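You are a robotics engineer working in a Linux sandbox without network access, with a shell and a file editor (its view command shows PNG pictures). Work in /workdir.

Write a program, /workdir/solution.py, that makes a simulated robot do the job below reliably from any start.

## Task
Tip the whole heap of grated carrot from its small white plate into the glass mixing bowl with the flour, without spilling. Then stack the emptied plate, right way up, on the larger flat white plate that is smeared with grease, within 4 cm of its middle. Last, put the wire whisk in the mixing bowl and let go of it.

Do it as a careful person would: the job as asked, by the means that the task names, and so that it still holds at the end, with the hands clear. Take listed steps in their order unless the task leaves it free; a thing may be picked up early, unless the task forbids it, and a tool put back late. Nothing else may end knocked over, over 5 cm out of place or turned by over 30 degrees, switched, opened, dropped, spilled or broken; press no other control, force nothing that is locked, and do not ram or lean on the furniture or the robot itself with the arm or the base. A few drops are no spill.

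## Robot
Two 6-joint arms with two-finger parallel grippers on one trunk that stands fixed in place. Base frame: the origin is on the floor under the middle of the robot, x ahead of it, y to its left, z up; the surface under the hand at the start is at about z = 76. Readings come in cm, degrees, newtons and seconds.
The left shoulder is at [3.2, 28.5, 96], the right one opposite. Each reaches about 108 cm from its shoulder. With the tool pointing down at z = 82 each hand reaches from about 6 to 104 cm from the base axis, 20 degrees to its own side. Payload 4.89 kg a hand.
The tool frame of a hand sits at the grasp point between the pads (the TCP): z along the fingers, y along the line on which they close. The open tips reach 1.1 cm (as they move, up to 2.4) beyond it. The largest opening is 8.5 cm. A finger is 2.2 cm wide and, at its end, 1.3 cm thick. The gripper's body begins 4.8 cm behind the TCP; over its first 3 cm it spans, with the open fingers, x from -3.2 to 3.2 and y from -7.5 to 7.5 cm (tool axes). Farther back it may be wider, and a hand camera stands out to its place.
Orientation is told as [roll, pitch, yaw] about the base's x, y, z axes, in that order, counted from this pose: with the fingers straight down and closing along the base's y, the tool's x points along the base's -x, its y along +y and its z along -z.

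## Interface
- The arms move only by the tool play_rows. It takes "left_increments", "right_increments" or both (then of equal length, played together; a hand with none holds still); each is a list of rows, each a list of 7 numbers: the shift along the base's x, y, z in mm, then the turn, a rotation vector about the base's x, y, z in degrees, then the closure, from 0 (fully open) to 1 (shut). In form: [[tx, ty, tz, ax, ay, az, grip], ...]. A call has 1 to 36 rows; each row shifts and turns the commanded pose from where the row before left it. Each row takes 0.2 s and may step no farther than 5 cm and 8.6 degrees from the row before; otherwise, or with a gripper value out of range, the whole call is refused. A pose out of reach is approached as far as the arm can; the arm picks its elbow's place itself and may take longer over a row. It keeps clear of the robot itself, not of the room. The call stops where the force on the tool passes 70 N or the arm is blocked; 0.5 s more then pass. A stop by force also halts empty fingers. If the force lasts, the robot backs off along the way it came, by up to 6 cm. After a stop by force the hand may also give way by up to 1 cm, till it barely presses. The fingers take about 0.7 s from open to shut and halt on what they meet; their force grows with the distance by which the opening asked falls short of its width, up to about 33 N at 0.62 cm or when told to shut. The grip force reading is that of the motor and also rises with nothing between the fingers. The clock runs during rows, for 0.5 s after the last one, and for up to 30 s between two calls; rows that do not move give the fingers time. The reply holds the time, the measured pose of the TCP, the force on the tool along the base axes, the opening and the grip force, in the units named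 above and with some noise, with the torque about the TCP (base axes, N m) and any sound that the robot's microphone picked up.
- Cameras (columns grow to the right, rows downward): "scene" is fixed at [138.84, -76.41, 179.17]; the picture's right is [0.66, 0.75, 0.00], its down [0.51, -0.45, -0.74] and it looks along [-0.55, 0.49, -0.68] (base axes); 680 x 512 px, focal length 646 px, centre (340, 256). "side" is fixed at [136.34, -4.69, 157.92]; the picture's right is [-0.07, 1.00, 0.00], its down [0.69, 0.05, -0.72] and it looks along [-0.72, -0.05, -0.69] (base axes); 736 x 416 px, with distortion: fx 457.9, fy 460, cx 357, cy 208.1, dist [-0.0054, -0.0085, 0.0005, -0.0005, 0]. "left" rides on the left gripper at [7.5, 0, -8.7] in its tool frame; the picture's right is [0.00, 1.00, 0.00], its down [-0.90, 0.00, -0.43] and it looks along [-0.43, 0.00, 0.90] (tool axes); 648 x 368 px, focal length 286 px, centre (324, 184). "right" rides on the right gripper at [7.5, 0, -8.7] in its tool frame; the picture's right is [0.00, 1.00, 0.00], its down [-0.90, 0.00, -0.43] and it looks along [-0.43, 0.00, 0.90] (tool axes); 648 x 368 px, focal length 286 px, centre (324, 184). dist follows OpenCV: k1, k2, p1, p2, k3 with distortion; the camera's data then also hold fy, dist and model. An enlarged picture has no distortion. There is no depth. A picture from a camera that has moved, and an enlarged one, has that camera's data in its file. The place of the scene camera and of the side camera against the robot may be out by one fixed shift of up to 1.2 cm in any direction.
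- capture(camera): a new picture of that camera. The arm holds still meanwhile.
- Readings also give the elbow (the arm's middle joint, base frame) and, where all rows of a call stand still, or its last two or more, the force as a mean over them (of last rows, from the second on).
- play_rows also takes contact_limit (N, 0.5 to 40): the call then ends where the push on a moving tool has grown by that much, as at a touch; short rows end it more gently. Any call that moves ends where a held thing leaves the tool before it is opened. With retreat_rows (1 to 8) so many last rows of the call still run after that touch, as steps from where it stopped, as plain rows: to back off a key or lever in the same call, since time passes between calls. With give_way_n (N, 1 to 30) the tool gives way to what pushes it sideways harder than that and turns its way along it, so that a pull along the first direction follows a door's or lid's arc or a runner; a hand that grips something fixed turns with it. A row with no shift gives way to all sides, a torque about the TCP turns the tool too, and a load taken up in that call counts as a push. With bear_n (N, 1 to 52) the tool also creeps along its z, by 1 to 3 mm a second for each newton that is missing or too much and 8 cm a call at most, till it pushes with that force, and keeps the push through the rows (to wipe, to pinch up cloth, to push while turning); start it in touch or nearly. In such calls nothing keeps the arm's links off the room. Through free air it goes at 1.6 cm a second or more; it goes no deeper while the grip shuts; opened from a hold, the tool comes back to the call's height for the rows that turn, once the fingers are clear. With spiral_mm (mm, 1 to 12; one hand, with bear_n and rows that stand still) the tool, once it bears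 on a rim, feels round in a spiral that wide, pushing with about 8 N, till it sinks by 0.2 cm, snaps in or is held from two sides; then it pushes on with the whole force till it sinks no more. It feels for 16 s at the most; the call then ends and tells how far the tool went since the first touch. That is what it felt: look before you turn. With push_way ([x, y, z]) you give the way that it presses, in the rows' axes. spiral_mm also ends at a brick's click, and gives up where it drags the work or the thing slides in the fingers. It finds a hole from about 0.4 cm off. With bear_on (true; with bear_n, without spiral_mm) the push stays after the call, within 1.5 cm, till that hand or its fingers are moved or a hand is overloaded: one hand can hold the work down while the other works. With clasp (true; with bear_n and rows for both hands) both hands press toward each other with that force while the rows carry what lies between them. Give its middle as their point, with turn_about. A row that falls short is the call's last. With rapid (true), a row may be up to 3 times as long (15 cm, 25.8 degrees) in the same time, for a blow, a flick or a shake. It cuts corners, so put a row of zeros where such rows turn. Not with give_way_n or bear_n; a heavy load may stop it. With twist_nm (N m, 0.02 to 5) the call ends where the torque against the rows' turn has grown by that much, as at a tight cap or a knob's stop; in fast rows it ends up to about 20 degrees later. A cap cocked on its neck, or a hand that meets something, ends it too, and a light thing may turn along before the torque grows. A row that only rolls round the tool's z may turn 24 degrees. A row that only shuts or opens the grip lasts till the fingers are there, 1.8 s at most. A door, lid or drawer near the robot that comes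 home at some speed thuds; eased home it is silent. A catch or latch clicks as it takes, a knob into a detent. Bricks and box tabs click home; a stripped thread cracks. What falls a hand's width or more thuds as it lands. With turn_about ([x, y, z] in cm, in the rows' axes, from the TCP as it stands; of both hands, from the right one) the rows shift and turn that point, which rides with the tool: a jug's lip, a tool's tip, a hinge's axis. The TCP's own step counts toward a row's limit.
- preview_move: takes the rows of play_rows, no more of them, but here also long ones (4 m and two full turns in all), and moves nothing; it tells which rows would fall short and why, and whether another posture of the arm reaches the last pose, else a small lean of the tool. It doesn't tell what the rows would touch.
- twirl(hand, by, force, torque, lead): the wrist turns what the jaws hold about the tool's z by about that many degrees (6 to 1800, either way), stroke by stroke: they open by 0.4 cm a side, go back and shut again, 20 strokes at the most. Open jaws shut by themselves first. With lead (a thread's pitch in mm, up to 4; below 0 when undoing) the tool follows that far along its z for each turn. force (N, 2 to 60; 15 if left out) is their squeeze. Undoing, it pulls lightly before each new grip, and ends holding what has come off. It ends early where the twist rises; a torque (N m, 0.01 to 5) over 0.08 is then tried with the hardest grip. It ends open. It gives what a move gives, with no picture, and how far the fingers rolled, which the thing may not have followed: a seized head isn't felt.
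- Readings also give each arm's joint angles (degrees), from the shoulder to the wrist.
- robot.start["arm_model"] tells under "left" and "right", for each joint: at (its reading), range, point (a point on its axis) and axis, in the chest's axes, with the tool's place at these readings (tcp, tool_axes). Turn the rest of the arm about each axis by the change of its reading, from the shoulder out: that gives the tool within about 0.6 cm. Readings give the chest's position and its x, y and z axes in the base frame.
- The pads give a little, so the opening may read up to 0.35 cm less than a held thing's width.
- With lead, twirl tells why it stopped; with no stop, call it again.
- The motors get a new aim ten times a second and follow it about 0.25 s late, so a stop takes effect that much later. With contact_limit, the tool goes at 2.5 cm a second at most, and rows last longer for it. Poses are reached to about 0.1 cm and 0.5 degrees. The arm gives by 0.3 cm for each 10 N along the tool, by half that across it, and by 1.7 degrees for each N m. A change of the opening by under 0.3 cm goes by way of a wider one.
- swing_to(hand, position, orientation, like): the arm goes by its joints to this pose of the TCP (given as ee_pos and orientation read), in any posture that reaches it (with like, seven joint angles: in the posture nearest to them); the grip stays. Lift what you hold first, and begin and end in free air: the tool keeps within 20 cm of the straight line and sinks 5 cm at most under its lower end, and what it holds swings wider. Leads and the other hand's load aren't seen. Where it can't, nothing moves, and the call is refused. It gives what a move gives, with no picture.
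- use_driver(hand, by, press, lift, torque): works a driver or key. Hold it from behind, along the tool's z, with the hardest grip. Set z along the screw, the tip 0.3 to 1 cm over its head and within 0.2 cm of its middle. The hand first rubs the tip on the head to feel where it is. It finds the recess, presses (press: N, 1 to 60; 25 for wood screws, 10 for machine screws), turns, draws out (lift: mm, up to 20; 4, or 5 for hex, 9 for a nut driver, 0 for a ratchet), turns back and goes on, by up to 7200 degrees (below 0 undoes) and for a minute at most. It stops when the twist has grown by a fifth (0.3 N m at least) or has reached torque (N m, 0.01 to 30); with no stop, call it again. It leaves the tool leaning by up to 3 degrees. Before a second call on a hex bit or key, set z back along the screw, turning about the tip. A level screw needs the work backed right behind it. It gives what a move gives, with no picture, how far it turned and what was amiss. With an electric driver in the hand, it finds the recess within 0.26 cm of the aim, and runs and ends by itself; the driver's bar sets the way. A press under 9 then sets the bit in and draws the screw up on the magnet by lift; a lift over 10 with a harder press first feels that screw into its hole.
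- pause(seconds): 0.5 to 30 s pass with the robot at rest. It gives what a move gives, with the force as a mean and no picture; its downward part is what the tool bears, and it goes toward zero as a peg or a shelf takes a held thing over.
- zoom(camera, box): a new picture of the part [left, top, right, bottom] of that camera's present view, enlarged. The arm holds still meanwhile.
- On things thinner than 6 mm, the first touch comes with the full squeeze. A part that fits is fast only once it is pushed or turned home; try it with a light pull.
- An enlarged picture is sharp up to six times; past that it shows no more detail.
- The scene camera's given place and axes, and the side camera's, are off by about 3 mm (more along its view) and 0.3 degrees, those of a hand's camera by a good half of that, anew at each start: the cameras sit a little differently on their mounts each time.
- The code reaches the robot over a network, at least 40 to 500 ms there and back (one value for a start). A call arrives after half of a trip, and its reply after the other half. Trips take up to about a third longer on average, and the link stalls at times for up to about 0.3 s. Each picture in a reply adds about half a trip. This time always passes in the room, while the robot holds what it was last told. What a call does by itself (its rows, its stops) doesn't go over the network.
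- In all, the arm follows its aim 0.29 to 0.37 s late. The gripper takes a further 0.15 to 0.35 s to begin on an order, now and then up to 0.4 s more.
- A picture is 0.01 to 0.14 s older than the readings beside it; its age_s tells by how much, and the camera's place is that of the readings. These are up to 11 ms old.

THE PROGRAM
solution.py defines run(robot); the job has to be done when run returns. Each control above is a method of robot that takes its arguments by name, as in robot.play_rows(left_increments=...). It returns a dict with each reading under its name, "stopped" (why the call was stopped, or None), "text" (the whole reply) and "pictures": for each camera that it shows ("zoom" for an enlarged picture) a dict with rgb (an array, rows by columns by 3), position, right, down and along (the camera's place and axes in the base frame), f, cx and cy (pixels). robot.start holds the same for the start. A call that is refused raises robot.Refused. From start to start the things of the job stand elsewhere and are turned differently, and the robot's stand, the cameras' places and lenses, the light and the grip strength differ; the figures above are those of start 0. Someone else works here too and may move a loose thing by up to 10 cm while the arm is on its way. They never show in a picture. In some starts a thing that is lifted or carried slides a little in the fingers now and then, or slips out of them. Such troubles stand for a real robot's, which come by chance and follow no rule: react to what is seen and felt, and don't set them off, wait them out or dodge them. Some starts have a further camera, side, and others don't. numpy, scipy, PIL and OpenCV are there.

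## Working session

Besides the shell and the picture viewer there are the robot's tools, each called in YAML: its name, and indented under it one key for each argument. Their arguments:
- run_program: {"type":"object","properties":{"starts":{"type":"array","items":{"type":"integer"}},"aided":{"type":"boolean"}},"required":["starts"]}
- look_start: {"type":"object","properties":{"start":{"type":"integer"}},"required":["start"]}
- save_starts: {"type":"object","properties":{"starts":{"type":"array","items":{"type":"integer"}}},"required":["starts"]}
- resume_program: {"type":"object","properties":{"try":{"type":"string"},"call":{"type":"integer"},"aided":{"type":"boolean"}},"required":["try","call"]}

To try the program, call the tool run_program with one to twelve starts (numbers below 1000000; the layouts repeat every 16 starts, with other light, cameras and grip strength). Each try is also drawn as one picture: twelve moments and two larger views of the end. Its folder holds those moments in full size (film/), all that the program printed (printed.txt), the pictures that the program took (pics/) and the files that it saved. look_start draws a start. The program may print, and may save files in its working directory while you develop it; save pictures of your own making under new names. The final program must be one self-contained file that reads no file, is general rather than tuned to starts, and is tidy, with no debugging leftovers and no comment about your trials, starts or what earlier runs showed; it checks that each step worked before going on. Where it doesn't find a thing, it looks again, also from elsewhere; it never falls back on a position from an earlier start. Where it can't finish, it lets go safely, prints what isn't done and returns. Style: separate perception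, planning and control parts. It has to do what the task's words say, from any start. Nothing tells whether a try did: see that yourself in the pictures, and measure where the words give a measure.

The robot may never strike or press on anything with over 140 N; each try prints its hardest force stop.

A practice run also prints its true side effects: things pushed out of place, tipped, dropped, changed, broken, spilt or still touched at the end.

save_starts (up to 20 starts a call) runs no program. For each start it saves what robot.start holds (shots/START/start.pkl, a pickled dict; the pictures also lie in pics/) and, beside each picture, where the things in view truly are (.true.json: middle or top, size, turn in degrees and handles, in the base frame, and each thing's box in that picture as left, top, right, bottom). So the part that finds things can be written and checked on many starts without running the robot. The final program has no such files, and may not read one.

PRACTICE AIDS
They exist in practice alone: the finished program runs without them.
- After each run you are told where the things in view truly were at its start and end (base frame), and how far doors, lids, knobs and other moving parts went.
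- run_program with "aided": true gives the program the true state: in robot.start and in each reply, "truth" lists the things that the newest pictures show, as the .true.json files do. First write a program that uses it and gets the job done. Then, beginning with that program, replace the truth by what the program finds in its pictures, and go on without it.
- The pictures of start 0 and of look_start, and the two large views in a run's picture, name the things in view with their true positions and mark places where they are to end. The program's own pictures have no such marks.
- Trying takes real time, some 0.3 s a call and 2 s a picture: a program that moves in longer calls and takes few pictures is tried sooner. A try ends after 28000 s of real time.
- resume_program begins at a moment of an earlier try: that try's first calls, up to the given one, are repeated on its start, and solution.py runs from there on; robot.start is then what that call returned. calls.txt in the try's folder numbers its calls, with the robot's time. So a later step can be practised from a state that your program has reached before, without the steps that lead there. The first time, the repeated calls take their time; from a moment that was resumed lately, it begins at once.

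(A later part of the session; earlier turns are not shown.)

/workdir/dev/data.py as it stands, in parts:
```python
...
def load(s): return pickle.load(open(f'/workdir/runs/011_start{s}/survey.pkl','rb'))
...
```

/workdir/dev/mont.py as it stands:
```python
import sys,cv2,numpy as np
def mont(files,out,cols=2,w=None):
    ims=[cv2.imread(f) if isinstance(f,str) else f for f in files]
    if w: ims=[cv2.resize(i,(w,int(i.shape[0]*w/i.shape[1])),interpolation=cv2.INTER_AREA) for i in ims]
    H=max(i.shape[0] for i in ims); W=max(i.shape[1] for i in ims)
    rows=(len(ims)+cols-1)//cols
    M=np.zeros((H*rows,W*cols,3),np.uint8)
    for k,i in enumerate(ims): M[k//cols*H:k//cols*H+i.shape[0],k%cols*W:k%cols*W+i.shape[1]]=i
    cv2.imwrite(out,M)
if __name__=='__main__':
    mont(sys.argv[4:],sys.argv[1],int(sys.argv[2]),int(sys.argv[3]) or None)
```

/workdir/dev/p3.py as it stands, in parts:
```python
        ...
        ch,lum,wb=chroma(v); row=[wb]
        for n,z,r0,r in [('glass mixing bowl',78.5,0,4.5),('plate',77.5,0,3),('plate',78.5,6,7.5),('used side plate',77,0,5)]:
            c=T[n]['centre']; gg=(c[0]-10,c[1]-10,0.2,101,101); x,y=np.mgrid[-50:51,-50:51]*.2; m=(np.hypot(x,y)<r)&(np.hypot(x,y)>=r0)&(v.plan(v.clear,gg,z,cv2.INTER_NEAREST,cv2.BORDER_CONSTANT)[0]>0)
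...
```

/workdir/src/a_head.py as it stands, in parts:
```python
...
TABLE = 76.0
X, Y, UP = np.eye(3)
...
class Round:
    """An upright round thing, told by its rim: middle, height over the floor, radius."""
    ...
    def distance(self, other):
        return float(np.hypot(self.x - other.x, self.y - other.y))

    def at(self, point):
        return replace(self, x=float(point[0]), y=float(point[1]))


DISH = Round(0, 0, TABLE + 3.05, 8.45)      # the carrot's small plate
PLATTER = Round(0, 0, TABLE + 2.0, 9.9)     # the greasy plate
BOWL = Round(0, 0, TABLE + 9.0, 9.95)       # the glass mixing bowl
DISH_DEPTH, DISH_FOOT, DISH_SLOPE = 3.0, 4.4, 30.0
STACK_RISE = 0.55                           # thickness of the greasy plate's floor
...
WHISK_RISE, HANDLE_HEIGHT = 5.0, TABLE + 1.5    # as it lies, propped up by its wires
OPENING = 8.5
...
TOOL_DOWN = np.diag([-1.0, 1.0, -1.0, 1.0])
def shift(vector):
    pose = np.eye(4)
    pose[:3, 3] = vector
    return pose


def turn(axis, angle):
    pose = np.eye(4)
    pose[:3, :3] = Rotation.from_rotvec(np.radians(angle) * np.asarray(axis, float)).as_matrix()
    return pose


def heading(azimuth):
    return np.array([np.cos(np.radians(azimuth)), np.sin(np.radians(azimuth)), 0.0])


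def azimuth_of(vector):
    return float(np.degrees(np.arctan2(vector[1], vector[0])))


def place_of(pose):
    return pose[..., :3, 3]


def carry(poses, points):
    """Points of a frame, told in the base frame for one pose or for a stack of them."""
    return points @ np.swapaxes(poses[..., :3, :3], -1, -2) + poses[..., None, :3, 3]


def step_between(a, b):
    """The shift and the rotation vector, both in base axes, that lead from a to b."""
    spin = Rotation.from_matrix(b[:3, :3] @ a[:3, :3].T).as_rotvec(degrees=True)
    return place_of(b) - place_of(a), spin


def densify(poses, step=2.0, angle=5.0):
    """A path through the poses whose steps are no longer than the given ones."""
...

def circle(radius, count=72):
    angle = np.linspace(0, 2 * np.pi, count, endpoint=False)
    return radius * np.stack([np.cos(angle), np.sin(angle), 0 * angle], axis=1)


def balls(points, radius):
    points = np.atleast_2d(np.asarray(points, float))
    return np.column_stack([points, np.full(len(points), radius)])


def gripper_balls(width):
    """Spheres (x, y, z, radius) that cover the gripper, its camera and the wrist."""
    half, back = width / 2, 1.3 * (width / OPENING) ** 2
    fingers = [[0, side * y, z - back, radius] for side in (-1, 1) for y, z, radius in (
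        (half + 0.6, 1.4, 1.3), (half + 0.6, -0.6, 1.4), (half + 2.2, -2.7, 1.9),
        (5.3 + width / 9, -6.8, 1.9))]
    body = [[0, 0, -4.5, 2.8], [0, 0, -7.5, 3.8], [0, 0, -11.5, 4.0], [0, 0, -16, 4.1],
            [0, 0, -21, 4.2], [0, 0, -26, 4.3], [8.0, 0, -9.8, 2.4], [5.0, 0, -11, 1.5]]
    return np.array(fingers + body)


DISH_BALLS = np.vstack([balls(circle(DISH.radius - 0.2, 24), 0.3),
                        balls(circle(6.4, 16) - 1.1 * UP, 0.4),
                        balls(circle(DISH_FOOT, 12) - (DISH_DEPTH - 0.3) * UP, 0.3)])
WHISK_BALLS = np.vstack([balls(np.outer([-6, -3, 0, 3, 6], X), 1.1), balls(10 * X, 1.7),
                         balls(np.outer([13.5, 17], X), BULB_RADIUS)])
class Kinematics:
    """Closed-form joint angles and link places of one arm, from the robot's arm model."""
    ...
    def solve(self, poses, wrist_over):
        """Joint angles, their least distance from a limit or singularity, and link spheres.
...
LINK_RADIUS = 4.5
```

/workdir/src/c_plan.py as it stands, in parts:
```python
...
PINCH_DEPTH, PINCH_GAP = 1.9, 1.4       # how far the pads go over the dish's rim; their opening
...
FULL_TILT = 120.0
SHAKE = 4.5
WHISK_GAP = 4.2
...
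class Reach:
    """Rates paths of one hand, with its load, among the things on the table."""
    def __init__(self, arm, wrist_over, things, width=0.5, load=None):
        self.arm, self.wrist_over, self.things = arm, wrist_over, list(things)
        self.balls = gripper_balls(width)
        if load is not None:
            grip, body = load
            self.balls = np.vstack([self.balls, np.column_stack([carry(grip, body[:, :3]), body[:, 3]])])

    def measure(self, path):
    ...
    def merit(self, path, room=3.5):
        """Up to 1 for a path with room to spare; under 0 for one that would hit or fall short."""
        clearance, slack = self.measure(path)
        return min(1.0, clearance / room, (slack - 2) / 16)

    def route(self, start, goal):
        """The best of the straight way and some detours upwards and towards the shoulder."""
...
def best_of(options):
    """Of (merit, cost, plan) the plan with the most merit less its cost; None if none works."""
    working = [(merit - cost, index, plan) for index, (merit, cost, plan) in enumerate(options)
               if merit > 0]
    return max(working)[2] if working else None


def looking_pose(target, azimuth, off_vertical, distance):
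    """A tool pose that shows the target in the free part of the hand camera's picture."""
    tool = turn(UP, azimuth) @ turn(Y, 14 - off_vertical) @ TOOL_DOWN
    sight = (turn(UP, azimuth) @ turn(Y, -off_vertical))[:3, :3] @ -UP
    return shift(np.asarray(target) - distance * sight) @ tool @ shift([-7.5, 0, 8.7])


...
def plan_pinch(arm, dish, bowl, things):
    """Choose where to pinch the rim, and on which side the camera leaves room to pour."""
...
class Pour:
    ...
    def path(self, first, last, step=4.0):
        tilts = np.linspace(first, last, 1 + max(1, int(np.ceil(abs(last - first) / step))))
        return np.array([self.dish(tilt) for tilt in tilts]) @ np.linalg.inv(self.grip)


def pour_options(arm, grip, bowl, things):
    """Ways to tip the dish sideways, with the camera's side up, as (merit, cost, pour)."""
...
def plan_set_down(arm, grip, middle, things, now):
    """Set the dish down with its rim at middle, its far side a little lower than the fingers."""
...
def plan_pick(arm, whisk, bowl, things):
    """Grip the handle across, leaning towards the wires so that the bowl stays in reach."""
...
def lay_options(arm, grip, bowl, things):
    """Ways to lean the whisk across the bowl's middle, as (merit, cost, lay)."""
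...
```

```bash
cd /workdir; cat > src/d_control.py <<'E'


# ======================================================================================
# Control: moving the hands, taking pictures, and the steps of the job with their checks
# ======================================================================================

MAX_ROWS = 36
ATTEMPTS = 4

# Places of the TCP, with azimuth and lean, from which the two hands scan the table.
SCAN = [{"right": ((66, -30, 115), 0, 12), "left": ((66, 20, 115), -10, 12)},
        {"right": ((76, -38, 113), 25, 28), "left": ((76, 0, 113), -20, 22)}]
WIDER_SCAN = [{"right": ((48, -28, 118), 0, 0), "left": ((48, 18, 118), 0, 0)},
              {"right": ((78, -16, 116), 10, 20), "left": ((78, 28, 116), -10, 20)}]


class Trouble(Exception):
    """A step did not work out."""


class Hand:
    """One arm with its gripper."""

    def __init__(self, robot, side):
        self.robot, self.side, self.reading = robot, side, robot.start
        self.arm = Kinematics(robot.start, side)
        self.gap = min(self.width, OPENING)
        self.load = None

    def read(self, name):
        return np.array(self.reading[f"{self.side}_{name}"], float)

    @property
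    def pose(self):
        pose = shift(self.read("ee_pos"))
        pose[:3, :3] = Rotation.from_euler("xyz", self.read("orientation"), degrees=True).as_matrix()
        return pose @ TOOL_DOWN

    @property
    def width(self):
        return float(self.read("width"))

    @property
    def wrist_over(self):
        return bool(self.read("joint angles")[5] < 0)

    def reach(self, things):
        return Reach(self.arm, self.wrist_over, things, self.width, self.load)

    def spheres(self):
        """Spheres in the base frame that cover the arm and the hand as they stand."""
        links = self.arm.solve(self.pose[None], self.wrist_over)[2][0]
        return np.vstack([balls(links, LINK_RADIUS + 1), carry_balls(self.pose, gripper_balls(self.width))])

    def play(self, path, gaps=None, **options):
        """Play one row for each step of the path; return why it was stopped, if it was."""
        gaps = np.full(len(path) - 1, self.gap) if gaps is None else gaps
        rows = []
        for a, b, gap in zip(path, path[1:], gaps):
            move, spin = step_between(a, b)
            rows.append([*(10 * move), *spin, np.clip(1 - gap / OPENING, 0, 1)])
        self.gap = gaps[-1]
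        for part in np.array_split(np.array(rows), np.ceil(len(rows) / MAX_ROWS)):
            self.reading = self.robot.play_rows(**{f"{self.side}_increments": part.tolist()}, **options)
            if self.reading["stopped"]:
                return self.reading["stopped"]
        return None

    def move(self, *poses, step=3.0, angle=6.0, **options):
        """Go smoothly through the poses, and check that the hand got there."""
        stopped = self.play(eased([self.pose, *poses], step, angle), **options)
        self.check_arrival(poses[-1], stopped)

    def check_arrival(self, goal, stopped):
        move, spin = step_between(self.pose, goal)
        if stopped or np.linalg.norm(move) > 1.0 or np.linalg.norm(spin) > 4:
            raise Trouble(f"the {self.side} hand did not get where it was sent ({stopped or 'fell short'})")

    def feel(self, goal, force, step=0.25):
        """Go straight towards the goal; true if the hand touched something on the way."""
        return bool(self.play(densify([self.pose, goal], step, 2.0), contact_limit=force))

    def travel(self, goal, things, **options):
        """Go to the goal by a way that keeps clear of the things."""
        way = self.reach(things).route(self.pose, goal)
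        if way is None:
            raise Trouble(f"no free way for the {self.side} hand")
        self.move(*way[1:], **options)

    def swing(self, goal, wrist_over):
        """Go to a pose high over the table, changing the posture of the wrist on the way."""
        joints = self.arm.solve(goal[None], wrist_over)[0][0]
        orientation = Rotation.from_matrix((goal @ TOOL_DOWN)[:3, :3]).as_euler("xyz", degrees=True)
        self.reading = self.robot.swing_to(hand=self.side, position=place_of(goal).tolist(),
                                           orientation=orientation.tolist(),
                                           like=np.insert(joints, 2, 0).tolist())
        self.check_arrival(goal, self.reading["stopped"])

    def set_gap(self, gap):
        self.gap = gap
        self.play([self.pose] * 4)

    def weight(self):
        """The mean downward force on the tool, at rest."""
        self.reading = self.robot.pause(seconds=1.5)
        return -float(self.read("ft_force")[2])
E
cat >> src/a_head.py <<'E'
E
python3 - <<'E'
s=open('/workdir/src/a_head.py').read()
s=s.replace('''def circle(radius''','''def eased(poses, step, angle):
    """Like densify, but gathering and losing speed gently, and ending at rest."""
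    fine = densify(poses, step / 8, angle / 8)
    index, last = [0], len(fine) - 1
    while index[-1] < last:
        pace = min(8, 2 * len(index), max(1, int(np.sqrt(4 * (last - index[-1])) - 1)))
        index.append(min(last, index[-1] + pace))
    return fine[index + [last]]


def circle(radius''')
s=s.replace('''def gripper_balls(width)''','''def carry_balls(pose, spheres):
    return np.column_stack([carry(pose, spheres[:, :3]), spheres[:, 3]])


def gripper_balls(width)''')
open('/workdir/src/a_head.py','w').write(s)
s=open('/workdir/src/c_plan.py').read()
s=s.replace('''            grip, body = load
            self.balls = np.vstack([self.balls, np.column_stack([carry(grip, body[:, :3]), body[:, 3]])])
''','''            self.balls = np.vstack([self.balls, carry_balls(*load)])
''')
open('/workdir/src/c_plan.py','w').write(s)
E
python3 - <<'E'
import pickle,glob
D=pickle.load(open('/workdir/runs/011_start0/survey.pkl','rb'))
for d in D: print(d['cam'],d['pic']['rgb'].shape,{k:v for k,v in d['pic'].items() if k in('f','cx','cy')})
st=pickle.load(open('/workdir/shots/0/start.pkl','rb')); print({k:(v if k!='rgb' else v.shape) for k,v in st['pictures']['side'].items()})
import json
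for f in sorted(glob.glob('/workdir/runs/008_start8/pics/*zoom*.json'))[:3]: print(open(f).read()[:600])
E
ls runs/008_start8/pics | head -20; python3 -c "
from PIL import Image;import glob
for f in sorted(glob.glob('/workdir/runs/00*_start8/pics/*zoom*.png'))[:10]: print(f,Image.open(f).size)"
```

```text
scene (512, 680, 3) {'f': 646.1, 'cx': 340.0, 'cy': 256.0}
right (368, 648, 3) {'f': 286.0, 'cx': 324.0, 'cy': 184.0}
left (368, 648, 3) {'f': 286.0, 'cx': 324.0, 'cy': 184.0}
right (368, 648, 3) {'f': 286.0, 'cx': 324.0, 'cy': 184.0}
left (368, 648, 3) {'f': 286.0, 'cx': 324.0, 'cy': 184.0}
right (368, 648, 3) {'f': 286.0, 'cx': 324.0, 'cy': 184.0}
left (368, 648, 3) {'f': 286.0, 'cx': 324.0, 'cy': 184.0}
{'position': array([136.34,  -4.69, 157.92]), 'right': array([-0.0686,  0.9976,  0.    ]), 'down': array([ 0.6878,  0.0473, -0.7244]), 'along': array([-0.7227, -0.0497, -0.6894]), 'f': 457.9, 'cx': 357.0, 'cy': 208.1, 'fy': 460.0, 'dist': array([-0.0054, -0.0085,  0.0005, -0.0005,  0.    ]), 'model': 'radial', 'age_s': 0.05, 'rgb': (416, 736, 3)}
{"position": [126.63, -6.9, 169.54], "right": [0.0773, 0.997, 0.0], "down": [0.8034, -0.0623, -0.5922], "along": [-0.5904, 0.0458, -0.8058], "f": 1463.0, "cx": 30.9, "cy": 151.2, "age_s": 0.11}
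{"position": [60.58, -64.53, 169.55], "right": [0.9999, -0.0147, 0.0], "down": [-0.0117, -0.7945, -0.6072], "along": [0.0089, 0.6071, -0.7946], "f": 1609.8, "cx": -37.1, "cy": 192.8, "age_s": 0.129}
{"position": [60.58, -64.53, 169.55], "right": [0.9999, -0.0147, 0.0], "down": [-0.0117, -0.7945, -0.6072], "along": [0.0089, 0.6071, -0.7946], "f": 1609.8, "cx": -37.1, "cy": 192.8, "age_s": 0.124}
125_zoom.json
125_zoom.png
177_side.json
177_side.png
178_zoom.json
178_zoom.png
195_side.json
195_side.png
196_zoom.json
196_zoom.png
198_side.json
198_side.png
199_side.json
199_side.png
200_side.json
200_side.png
201_side.json
201_side.png
232_side.json
232_side.png
/workdir/runs/004_start8/pics/010_zoom.png (648, 368)
/workdir/runs/004_start8/pics/012_zoom.png (680, 512)
/workdir/runs/004_start8/pics/015_zoom.png (648, 368)
/workdir/runs/004_start8/pics/021_zoom.png (680, 512)
/workdir/runs/004_start8/pics/029_zoom.png (680, 512)
/workdir/runs/004_start8/pics/034_zoom.png (680, 512)
/workdir/runs/004_start8/pics/038_zoom.png (680, 512)
/workdir/runs/004_start8/pics/043_zoom.png (680, 512)
/workdir/runs/004_start8/pics/048_zoom.png (680, 512)
/workdir/runs/005_start8/pics/050_zoom.png (680, 512)
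```

```bash
cd /workdir; df -h . | tail -1; cat > dev/job_aided.py <<'E'

import pickle
LOG=[]
class Job:
    def __init__(s,robot):
        s.robot=robot; s.right=Hand(robot,'right'); s.left=Hand(robot,'left'); s.hands={'right':s.right,'left':s.left}
        s.cams=list(robot.start['pictures']); s.fixed=[c for c in s.cams if c not in s.hands]
        s.T={}; s.last={c:robot.start['pictures'][c] for c in s.cams}
        s.mount={h:np.linalg.inv(s.hands[h].pose)@s.campose(s.last[h]) for h in s.hands}
        for c in s.cams: s.log('start',c,False,robot.start,s.last[c])
        s.seen={}
    def campose(s,p):
        m=shift(p['position']); m[:3,:3]=np.column_stack([p['right'],p['down'],p['along']]); return m
    def log(s,tag,cam,zoom,rep,pic):
        tr={t['name']:t for t in rep['truth']}
        for n,t in tr.items():
            if n in s.T and n not in getattr(s,'held',()) and np.linalg.norm(np.subtract(t['centre'],s.T[n]['centre']))>0.6: print('  moved',tag,n,s.T[n]['centre'],s.T[n]['yaw'],'->',t['centre'],t['yaw'],t['tilt'])
        s.T.update(tr)
        p=dict(pic); p['rgb']=cv2.imencode('.png',pic['rgb'])[1]
        LOG.append(dict(tag=tag,cam=cam,zoom=zoom,pic=p,truth=dict(s.T),hands={h:dict(pose=H.pose,width=H.width,over=H.wrist_over,load=H.load) for h,H in s.hands.items()}))
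    def shoot(s,tag,cam,target=None,radius=None):
        if target is not None:
            p=s.last[cam]; C=s.hands[cam].pose@s.mount[cam] if cam in s.hands else s.campose(p)
            q=carry(np.linalg.inv(C),np.array([target]))[0]
            if q[2]<3: return
            u,v,r=p['cx']+p['f']*q[0]/q[2],p['cy']+p['f']*q[1]/q[2],p['f']*radius/q[2]
            H,W=p['rgb'].shape[:2]
            box=[int(max(0,u-r)),int(max(0,v-r)),int(min(W,u+r)),int(min(H,v+r))]
            if box[2]-box[0]<30 or box[3]-box[1]<30: return
            rep=s.robot.zoom(camera=cam,box=box); s.log(tag,cam,True,rep,rep['pictures']['zoom'])
        else:
            rep=s.robot.capture(camera=cam); s.log(tag,cam,False,rep,rep['pictures'][cam])
    def look(s,tag,target,radius,raw=(),zoom=()):
        for c in raw: s.shoot(tag,c)
        for c in zoom: s.shoot(tag,c,target,radius)
    def tr(s,n,m): return m.at(s.T[n]['centre'])
    @property
    def dish(s): return s.tr('plate',DISH)
    @property
    def bowl(s): return s.tr('glass mixing bowl',BOWL)
    @property
    def platter(s): return s.tr('used side plate',PLATTER)
    @property
    def whisk(s):
        t=s.T['whisk']; yaw=(t['yaw']+90)%180-90; c=np.array(t['centre'])-6.6*heading(yaw)
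        return shift([c[0],c[1],HANDLE_HEIGHT])@turn(UP,yaw)@turn(Y,-WHISK_RISE)
    def watch(s,hand,target,things,azs):
        opts=[]
        R=Reach(hand.arm,hand.wrist_over,things,hand.width)
        for az,off,d in product(azs,(20,30,40,50),(36,42,48)):
            P=looking_pose(target,az,off,d)
            opts.append((R.merit(P[None],8),abs(off-35)/200+abs(d-40)/200+abs(az-azs[0])/400,P))
        hand.travel(best_of(opts),things,step=4.5,angle=8)
    def run(s):
        R,L=s.right,s.left
        for st in SCAN:
            for h,(p,az,lean) in st.items():
                s.hands[h].move(shift(p)@turn(UP,az)@turn(Y,-lean)@TOOL_DOWN,step=4.5,angle=8)
            for h in st: s.shoot('scan',h)
        b=s.bowl; o=lambda x,y,z,r: Round(x+b.x-93.3,y+b.y+2.5,z,r)
        obst=[o(77.7,-10.2,84.7,4.0),o(74.5,-38.5,82.8,7.5),o(105.2,-13.9,98.2,4.3)]
        s.watch(L,s.bowl.middle,obst,(-55,-45,-35,-65))
        s.look('bowl0',s.bowl.middle,13,zoom=['left']+s.fixed)
        # dish
        for k in range(5):
            dish=s.dish; things=obst+[s.bowl,s.platter]
            P=plan_pinch(R.arm,dish,s.bowl,things)
            if not R.wrist_over: R.swing(shift(10*UP)@P.hover,True)
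            R.gap=PINCH_GAP
            R.travel(P.hover,things+[dish])
            s.look('dish_hover',dish.middle,11,raw=['right','left']+s.fixed[:1],zoom=['right'])
            if s.dish.distance(dish)>0.5: continue
            R.move(P.ready)
            s.look('dish_ready',dish.middle,11,raw=['right'],zoom=s.fixed[:1])
            if s.dish.distance(dish)>0.5: R.move(P.hover); continue
            if R.feel(P.grasp,6): print('touch at insertion',R.reading['stopped']); R.move(P.ready,P.hover); s.shoot('x','scene'); continue
            tare=R.weight(); R.set_gap(0); s.held=['plate']
            s.look('dish_shut',dish.middle,11,raw=['right'])
            w0=R.width
            try:
                R.load=(P.grip,DISH_BALLS)
                R.move(shift(3*UP)@P.grasp,step=1); wt=R.weight()-tare
                print('dish w',w0,R.width,'wt %.1f'%wt,R.read('moment'))
                if R.width<0.15: raise Trouble('empty')
                R.move(shift(12*UP)@P.grasp,step=2)
                break
            except Trouble as e:
                print(e,R.width); s.held=[]; R.load=None; s.look('slip',dish.middle,20,raw=['right'],zoom=s.fixed); print(s.T['plate']); R.set_gap(PINCH_GAP); R.move(R.pose@shift(-4*UP),P.hover)
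        s.look('dish_lifted',place_of(R.pose@P.grip),12,raw=['right','left'],zoom=s.fixed[:1]); s.rep(P.grip)
        for k in range(4):
            bowl=s.bowl; things=obst+[bowl,s.platter]
            pour=best_of(pour_options(R.arm,P.grip,bowl,things))
            R.travel(shift(7*UP)@pour.path(0,0)[0],things,step=2,angle=4)
            s.look('bowl_hover',bowl.middle,13,raw=['right','left'],zoom=['left']+s.fixed)
            if s.bowl.distance(bowl)>0.5: continue
            R.move(*pour.path(0,25),step=2,angle=4)
            s.look('bowl_ready',bowl.middle,13,raw=['right'],zoom=['left']+s.fixed[:1]); s.rep(P.grip)
            if s.bowl.distance(bowl)>0.5: R.move(*pour.path(25,0)); continue
            break
        R.move(*pour.path(25,FULL_TILT,3),step=2,angle=3)
        s.look('tipped',place_of(R.pose@P.grip),12,raw=['right']); s.rep(P.grip)
        top=pour.path(FULL_TILT,FULL_TILT)[0]
        for k in range(2):
            print('shake',R.play([top]+[shift(SHAKE*UP)@top,top]*5+[top]*2))
            s.look('shaken',place_of(R.pose@P.grip),12,raw=['right'],zoom=s.fixed[:1]); s.rep(P.grip)
        R.move(*pour.path(FULL_TILT,0),step=3,angle=5)
        s.look('emptied',place_of(R.pose@P.grip),12,raw=['right'],zoom=['left']); s.rep(P.grip)
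        for k in range(4):
            pl=s.platter; things=obst+[s.bowl]
            S=plan_set_down(R.arm,P.grip,[pl.x,pl.y,TABLE+STACK_RISE+DISH.z-TABLE],things,R.pose)
            R.travel(S.hover,things+[pl])
            s.look('platter_hover',pl.middle,13,raw=['right']+s.fixed[:1]); s.rep(P.grip)
            if s.platter.distance(pl)>0.5: continue
            R.move(shift(4*UP)@S.rest)
            s.look('platter_ready',pl.middle,13,raw=['right'],zoom=s.fixed[:1])
            if s.platter.distance(pl)>0.5: continue
            break
        t=R.feel(shift(-2*UP)@S.rest,2.5); print('set touch',t,'dz %.2f'%(R.pose[2,3]-S.rest[2,3]))
        p=R.pose; R.play([shift(h*UP)@p for h in np.linspace(0,1.0,7)],np.linspace(0.6,2.4,6)); R.load=None
        p=R.pose; R.move(shift(4*S.away)@p,step=1); R.move(shift(4*S.away+14*UP)@p)
        s.look('stacked',pl.middle,13,raw=['right'],zoom=['right']+s.fixed[:1]); s.held=[]
        print('stack',s.T['plate']['centre'],s.T['plate']['tilt'],'off %.1f'%s.dish.distance(s.platter))
        things=obst+[s.bowl,s.platter]
        R.move(shift(16*UP)@R.pose); R.gap=OPENING
        R.swing(shift((62,-30,115))@turn(UP,20)@turn(Y,-20)@TOOL_DOWN,False)
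        s.watch(R,s.bowl.middle,things,(55,45,35,65))
        s.look('bowl1',s.bowl.middle,13,raw=['right'],zoom=['right'])
        for k in range(5):
            wh=s.whisk; things=obst+[s.bowl,s.platter]
            K=plan_pick(L.arm,wh,s.bowl,things); mid=carry(wh,np.array([7*X]))[0]
            L.gap=OPENING
            L.travel(looking_pose(mid,azimuth_of(wh[:3,0]),20,32),things)
            s.look('whisk_look',mid,16,raw=['left'],zoom=['left']+s.fixed[:1])
            L.gap=WHISK_GAP
            L.travel(K.hover,things)
            s.look('whisk_hover',mid,16,raw=['left','right'])
            if np.linalg.norm(place_of(s.whisk)-place_of(wh))>0.5: continue
            L.move(K.ready)
            s.look('whisk_ready',mid,16,raw=['left'])
            if np.linalg.norm(place_of(s.whisk)-place_of(wh))>0.5: L.move(K.hover); continue
            if L.feel(K.grasp,4): print('touch at whisk',L.pose[2,3]-K.grasp[2,3])
            L.set_gap(0); s.held=['whisk']; w0=L.width
            try:
                L.load=(K.grip,WHISK_BALLS)
                L.move(shift(13*UP)@K.grasp,step=2)
                print('whisk w',w0,L.width)
                if L.width<1: raise Trouble('empty')
                break
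            except Trouble as e:
                print(e,L.width); s.held=[]; L.load=None; s.look('slip',mid,20,raw=['left'],zoom=s.fixed); print(s.T['whisk']); L.set_gap(WHISK_GAP); L.move(shift(5*UP)@K.hover)
        s.look('whisk_lifted',place_of(L.pose@K.grip@shift(7*X)),16,raw=['left','right']); s.repw(K.grip)
        for k in range(4):
            bowl=s.bowl; things=obst+[bowl,s.platter]
            lay=best_of(lay_options(L.arm,K.grip,bowl,things))
            L.travel(lay.hover,things)
            s.look('lay_hover',bowl.middle,18,raw=['left','right'],zoom=['right']+s.fixed[:1]); s.repw(K.grip)
            if s.bowl.distance(bowl)>0.5: continue
            break
        L.move(shift(1.8*UP)@lay.rest,step=1.5,angle=3)
        t=L.feel(shift(-2*UP)@lay.rest,1.5,0.07); print('rim touch',t,'dz %.2f'%(L.pose[2,3]-lay.rest[2,3]))
        p=shift(0.2*UP)@L.pose; L.move(p)
        t=L.feel(shift(3.5*lay.ahead)@p,1.5,0.08); print('wall touch',t,'adv %.2f'%((place_of(L.pose)-place_of(p))@lay.ahead))
        p=L.pose; L.play([p]*7,np.linspace(1.9,3.0,6)); L.load=None
        L.move(p@shift(-7*UP),step=1); L.move(shift(12*UP-14*heading(azimuth_of(lay.ahead)))@L.pose)
        s.look('laid',bowl.middle,20,raw=['left','right'],zoom=['right']+s.fixed[:1])
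        t=s.T['whisk']; print('whisk end',np.round(np.subtract(t['centre'],[s.bowl.x,s.bowl.y,0]),1),t['yaw'],t['tilt'])
    def rep(s,grip):
        D=s.right.pose@grip; t=s.T['plate']; c=carry(D,np.array([-1.5*UP]))[0]
        print('   inhand',LOG[-1]['tag'],'d(tool)',np.round((np.array(t['centre'])-c)@s.right.pose[:3,:3],1),'tilt',t['tilt'],'vs %.0f'%np.degrees(np.arccos(np.clip(D[2,2],-1,1))),'w',s.right.width)
    def repw(s,grip):
        D=s.left.pose@grip; t=s.T['whisk']; c=carry(D,np.array([6.6*X]))[0]
        print('   inhand',LOG[-1]['tag'],'d(whisk)',np.round((np.array(t['centre'])-c)@D[:3,:3],1),'w',s.left.width)
def run(robot):
    try: Job(robot).run()
    except (Trouble,robot.Refused) as e:
        import traceback; print(traceback.format_exc()[-500:])
    finally: pickle.dump(LOG,open('log.pkl','wb'))
E
cat src/a_head.py src/c_plan.py src/d_control.py dev/job_aided.py > solution.py; python3 -c "import ast;ast.parse(open('solution.py').read())"
```

```text
/dev/vda        252G  1.7G   80G   3% /
```

run_program:
  starts: [0,1]
  aided: true

```text
start 0: the program ran to its end; ended at 164 s after 101 calls; force stops 0; side effects: none; picture: runs/012_start0/film.png
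truly, at the start (base frame, cm): plate middle [90.9, -26.7, 77.6], turned -90.0 degrees; glass mixing bowl middle [93.3, -7.5, 80.5], turned -90.0 degrees; used side plate middle [47.2, -23.0, 77.0], turned -136.0 degrees; whisk middle [79.4, 11.2, 77.9], turned -11.0 degrees
truly, at the end (base frame, cm): plate middle [47.3, -23.1, 78.1], turned -116.0 degrees; glass mixing bowl middle [93.3, -7.5, 80.5], turned -90.0 degrees; used side plate middle [47.2, -23.0, 77.0], turned -136.0 degrees; whisk middle [88.8, -5.4, 84.4], turned -25.0 degrees; bottle cap middle [105.2, -18.8, 97.0], turned -90.0 degrees; egg middle [80.4, -2.9, 78.3], turned -87.0 degrees; measuring spoon middle [79.6, 4.7, 77.1], turned 131.0 degrees; mug middle [78.8, -14.0, 80.4], turned 134.0 degrees; striped place mat middle [79.5, 11.3, 76.1], turned -90.0 degrees; oil bottle middle [105.2, -18.9, 86.8], turned -90.0 degrees; cereal bowl middle [74.5, -43.5, 79.4], turned -90.0 degrees; baking powder packet middle [86.8, 27.8, 77.1], turned -89.0 degrees
  moved dish_hover striped place mat [79.5, 11.3, 76.1] -90.0 -> [111.2, -32.2, 76.1] -2.0 0
  moved dish_ready striped place mat [111.2, -32.2, 76.1] -2.0 -> [79.5, 11.3, 76.1] -90.0 0
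dish w 0.36 0.36 wt 5.2 [-0.04  0.17 -0.04]
   inhand dish_lifted d(tool) [-0.1  0.3 -0.1] tilt 2 vs 0 w 0.36
  moved bowl_hover striped place mat [79.5, 11.3, 76.1] -90.0 -> [113.0, 6.6, 76.1] -90.0 0
   inhand bowl_ready d(tool) [-0.2  0.3 -0.1] tilt 25 vs 25 w 0.36
   inhand tipped d(tool) [-0.1  0.4 -0.1] tilt 120 vs 120 w 0.36
shake None
   inhand shaken d(tool) [-0.1  0.5 -0.1] tilt 120 vs 120 w 0.36
shake None
   inhand shaken d(tool) [-0.1  0.4 -0.1] tilt 120 vs 120 w 0.36
   inhand emptied d(tool) [-0.1  0.3 -0.1] tilt 2 vs 0 w 0.36
  moved platter_hover striped place mat [113.0, 6.6, 76.1] -90.0 -> [79.5, 11.3, 76.1] -90.0 0
   inhand platter_hover d(tool) [-0.1  0.3 -0. ] tilt 3 vs 5 w 0.36
set touch True dz -0.68
stack [47.3, -23.1, 78.1] 0 off 0.1
whisk w 1.82 1.82
   inhand whisk_lifted d(whisk) [-0.  -0.  -0.2] w 1.82
  moved lay_hover striped place mat [79.5, 11.3, 76.1] -90.0 -> [113.0, 6.6, 76.1] -90.0 0
   inhand lay_hover d(whisk) [-0.1 -0.  -0.2] w 1.82
rim touch True dz 0.11
wall touch True adv 0.77
  moved laid striped place mat [113.0, 6.6, 76.1] -90.0 -> [79.5, 11.3, 76.1] -90.0 0
whisk end [-4.5  2.1 84.4] -25.0 22

start 1: the program ran to its end; ended at 193 s after 101 calls; force stops 0; side effects: none; picture: runs/012_start1/film.png
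truly, at the start (base frame, cm): plate middle [90.9, -16.8, 77.6], turned -90.0 degrees; glass mixing bowl middle [93.3, 2.5, 80.5], turned -90.0 degrees; used side plate middle [47.5, -8.9, 77.0], turned 129.0 degrees; whisk middle [79.4, 21.2, 77.9], turned -11.0 degrees; cereal bowl middle [74.5, -33.5, 79.4], turned -90.0 degrees
truly, at the end (base frame, cm): plate middle [47.9, -8.9, 78.1], turned -91.0 degrees; glass mixing bowl middle [93.2, 2.5, 80.5], turned -90.0 degrees; used side plate middle [47.5, -8.9, 77.0], turned 129.0 degrees; whisk middle [88.8, 4.6, 84.4], turned -25.0 degrees; bottle cap middle [105.2, -8.9, 97.0], turned -90.0 degrees; egg middle [80.4, 7.1, 78.3], turned -87.0 degrees; measuring spoon middle [79.6, 14.7, 77.1], turned 131.0 degrees; mug middle [78.8, -4.0, 80.4], turned 134.0 degrees; striped place mat middle [79.5, 21.3, 76.1], turned -90.0 degrees; oil bottle middle [105.2, -8.9, 86.8], turned -90.0 degrees; cereal bowl middle [74.5, -33.5, 79.4], turned -90.0 degrees; baking powder packet middle [86.8, 37.7, 77.1], turned -89.0 degrees
  moved dish_hover striped place mat [79.6, 21.3, 76.1] -90.0 -> [111.2, -22.2, 76.1] -3.0 0
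  moved dish_ready striped place mat [111.2, -22.2, 76.1] -3.0 -> [79.6, 21.3, 76.1] -90.0 0
dish w 0.36 0.36 wt 3.2 [0.01 0.19 0.02]
   inhand dish_lifted d(tool) [-0.1  0.3 -0. ] tilt 2 vs 0 w 0.36
  moved bowl_hover striped place mat [79.6, 21.3, 76.1] -90.0 -> [113.0, 16.6, 76.1] -90.0 0
   inhand bowl_ready d(tool) [-0.   0.2 -0.1] tilt 25 vs 25 w 0.36
   inhand tipped d(tool) [-0.   0.4 -0.2] tilt 119 vs 120 w 0.36
shake None
   inhand shaken d(tool) [-0.   0.4 -0.1] tilt 119 vs 120 w 0.36
shake None
   inhand shaken d(tool) [-0.   0.4 -0.1] tilt 119 vs 120 w 0.36
   inhand emptied d(tool) [-0.1  0.3 -0. ] tilt 2 vs 0 w 0.36
  moved platter_hover striped place mat [113.0, 16.6, 76.1] -90.0 -> [79.5, 21.3, 76.1] -90.0 0
   inhand platter_hover d(tool) [-0.1  0.3 -0.1] tilt 3 vs 5 w 0.36
set touch True dz -0.74
stack [47.9, -8.9, 78.1] 0 off 0.4
whisk w 1.82 1.82
   inhand whisk_lifted d(whisk) [ 0.1 -0.1 -0.2] w 1.82
  moved lay_hover striped place mat [79.5, 21.3, 76.1] -90.0 -> [113.0, 16.6, 76.1] -90.0 0
   inhand lay_hover d(whisk) [ 0.1 -0.1 -0.2] w 1.82
rim touch True dz 0.07
wall touch True adv 0.63
  moved laid striped place mat [113.0, 16.6, 76.1] -90.0 -> [79.5, 21.3, 76.1] -90.0 0
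whisk end [-4.4  2.1 84.4] -25.0 23
```

View /workdir/runs/012_start0/film.png

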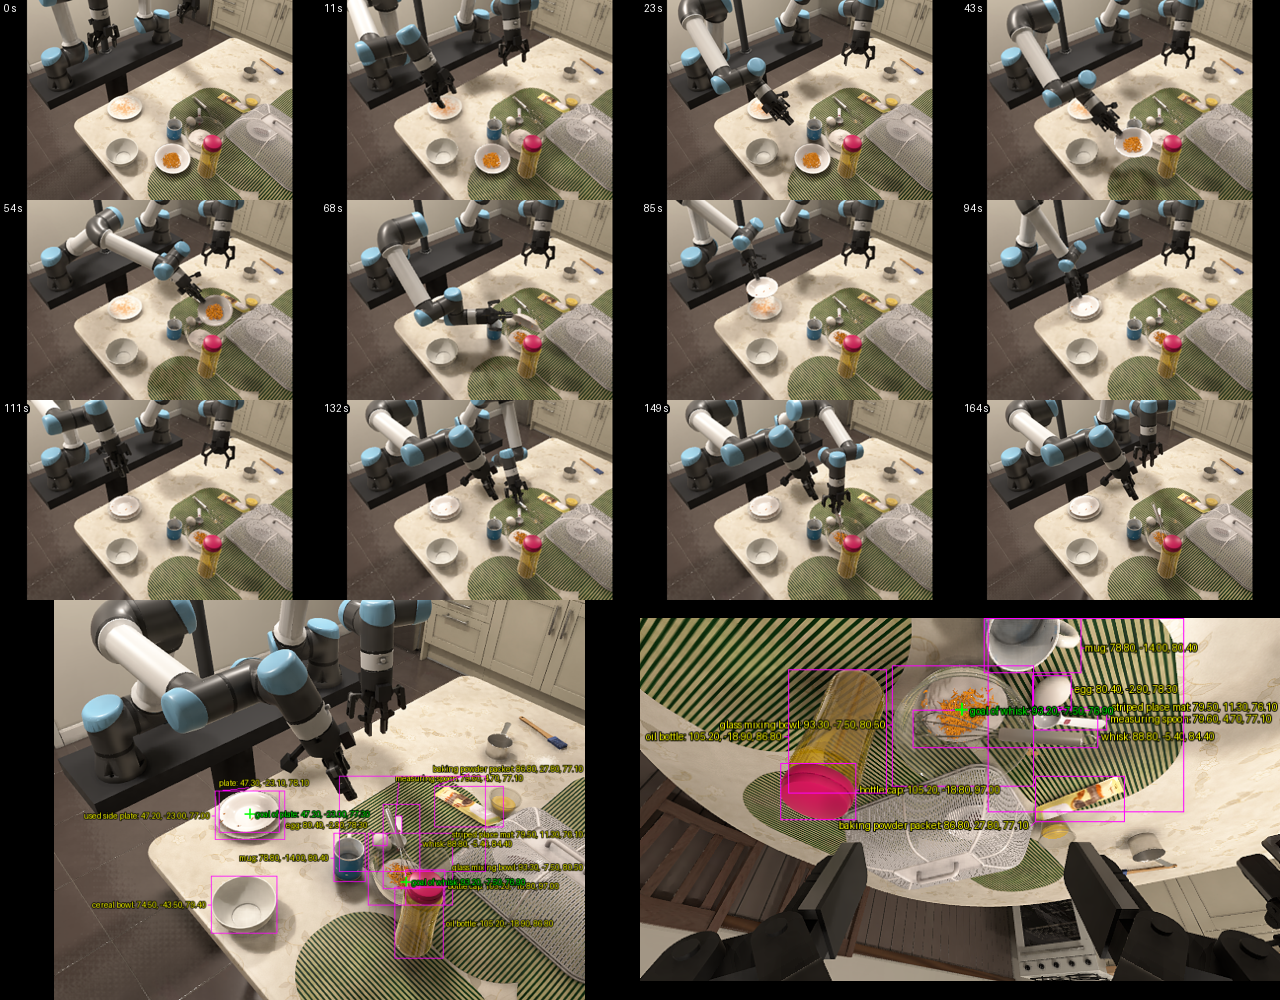

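```bash
cd /workdir; ls runs/012_start0 runs/012_start0/film; ls -la runs/012_start0/log.pkl
```

```text
runs/012_start0:
calls.txt
film
film.png
log.pkl
pics
printed.txt
solution.py

runs/012_start0/film:
00_0s.png
01_11s.png
02_23s.png
03_43s.png
04_54s.png
05_68s.png
06_85s.png
07_94s.png
08_111s.png
09_132s.png
10_149s.png
11_164s.png
-rw-r--r-- 1 agent agent 29212288 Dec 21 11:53 runs/012_start0/log.pkl
```

```bash
cd /workdir; cat > dev/logs.py <<'E'
import pickle,glob,numpy as np,cv2,sys
sys.path.insert(0,'/workdir/dev')
from mont import mont
def logfile(s,run=None):
    f=sorted(glob.glob(f'/workdir/runs/{run or "*"}_start{s}/log.pkl')); return f[-1] if f else None
def loadlog(s,run=None):
    L=pickle.load(open(logfile(s,run),'rb'))
    for e in L: e['pic']['rgb']=cv2.imdecode(e['pic']['rgb'],1)
    return L
def sel(L,tag,cam=None,zoom=None): return [e for e in L if e['tag']==tag and cam in(None,e['cam']) and zoom in (None,e['zoom'])]
def label(im,t):
    im=np.ascontiguousarray(im).copy(); cv2.putText(im,t,(5,22),0,0.7,(255,255,0),2); return im
def save(ims,cols,name='/workdir/tmp/a.png',w=None): mont([np.ascontiguousarray(i[...,::-1]) if i.ndim==3 else np.dstack([i]*3) for i in ims],name,cols,w)
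E
python3 - <<'E'
exec(open('/workdir/dev/logs.py').read())
L=loadlog(0); H=[e for e in L if e['cam'] in('left','right') and e['tag'] not in('start','scan')]
print(len(H))
f=lambda e:label(e['pic']['rgb'],f"{e['tag']} {e['cam']} {'z' if e['zoom'] else ''}")
save([f(e) for e in H[:20]],4,'/workdir/tmp/a.png',480); save([f(e) for e in H[20:]],4,'/workdir/tmp/b.png',480)
E
```

```text
37
```

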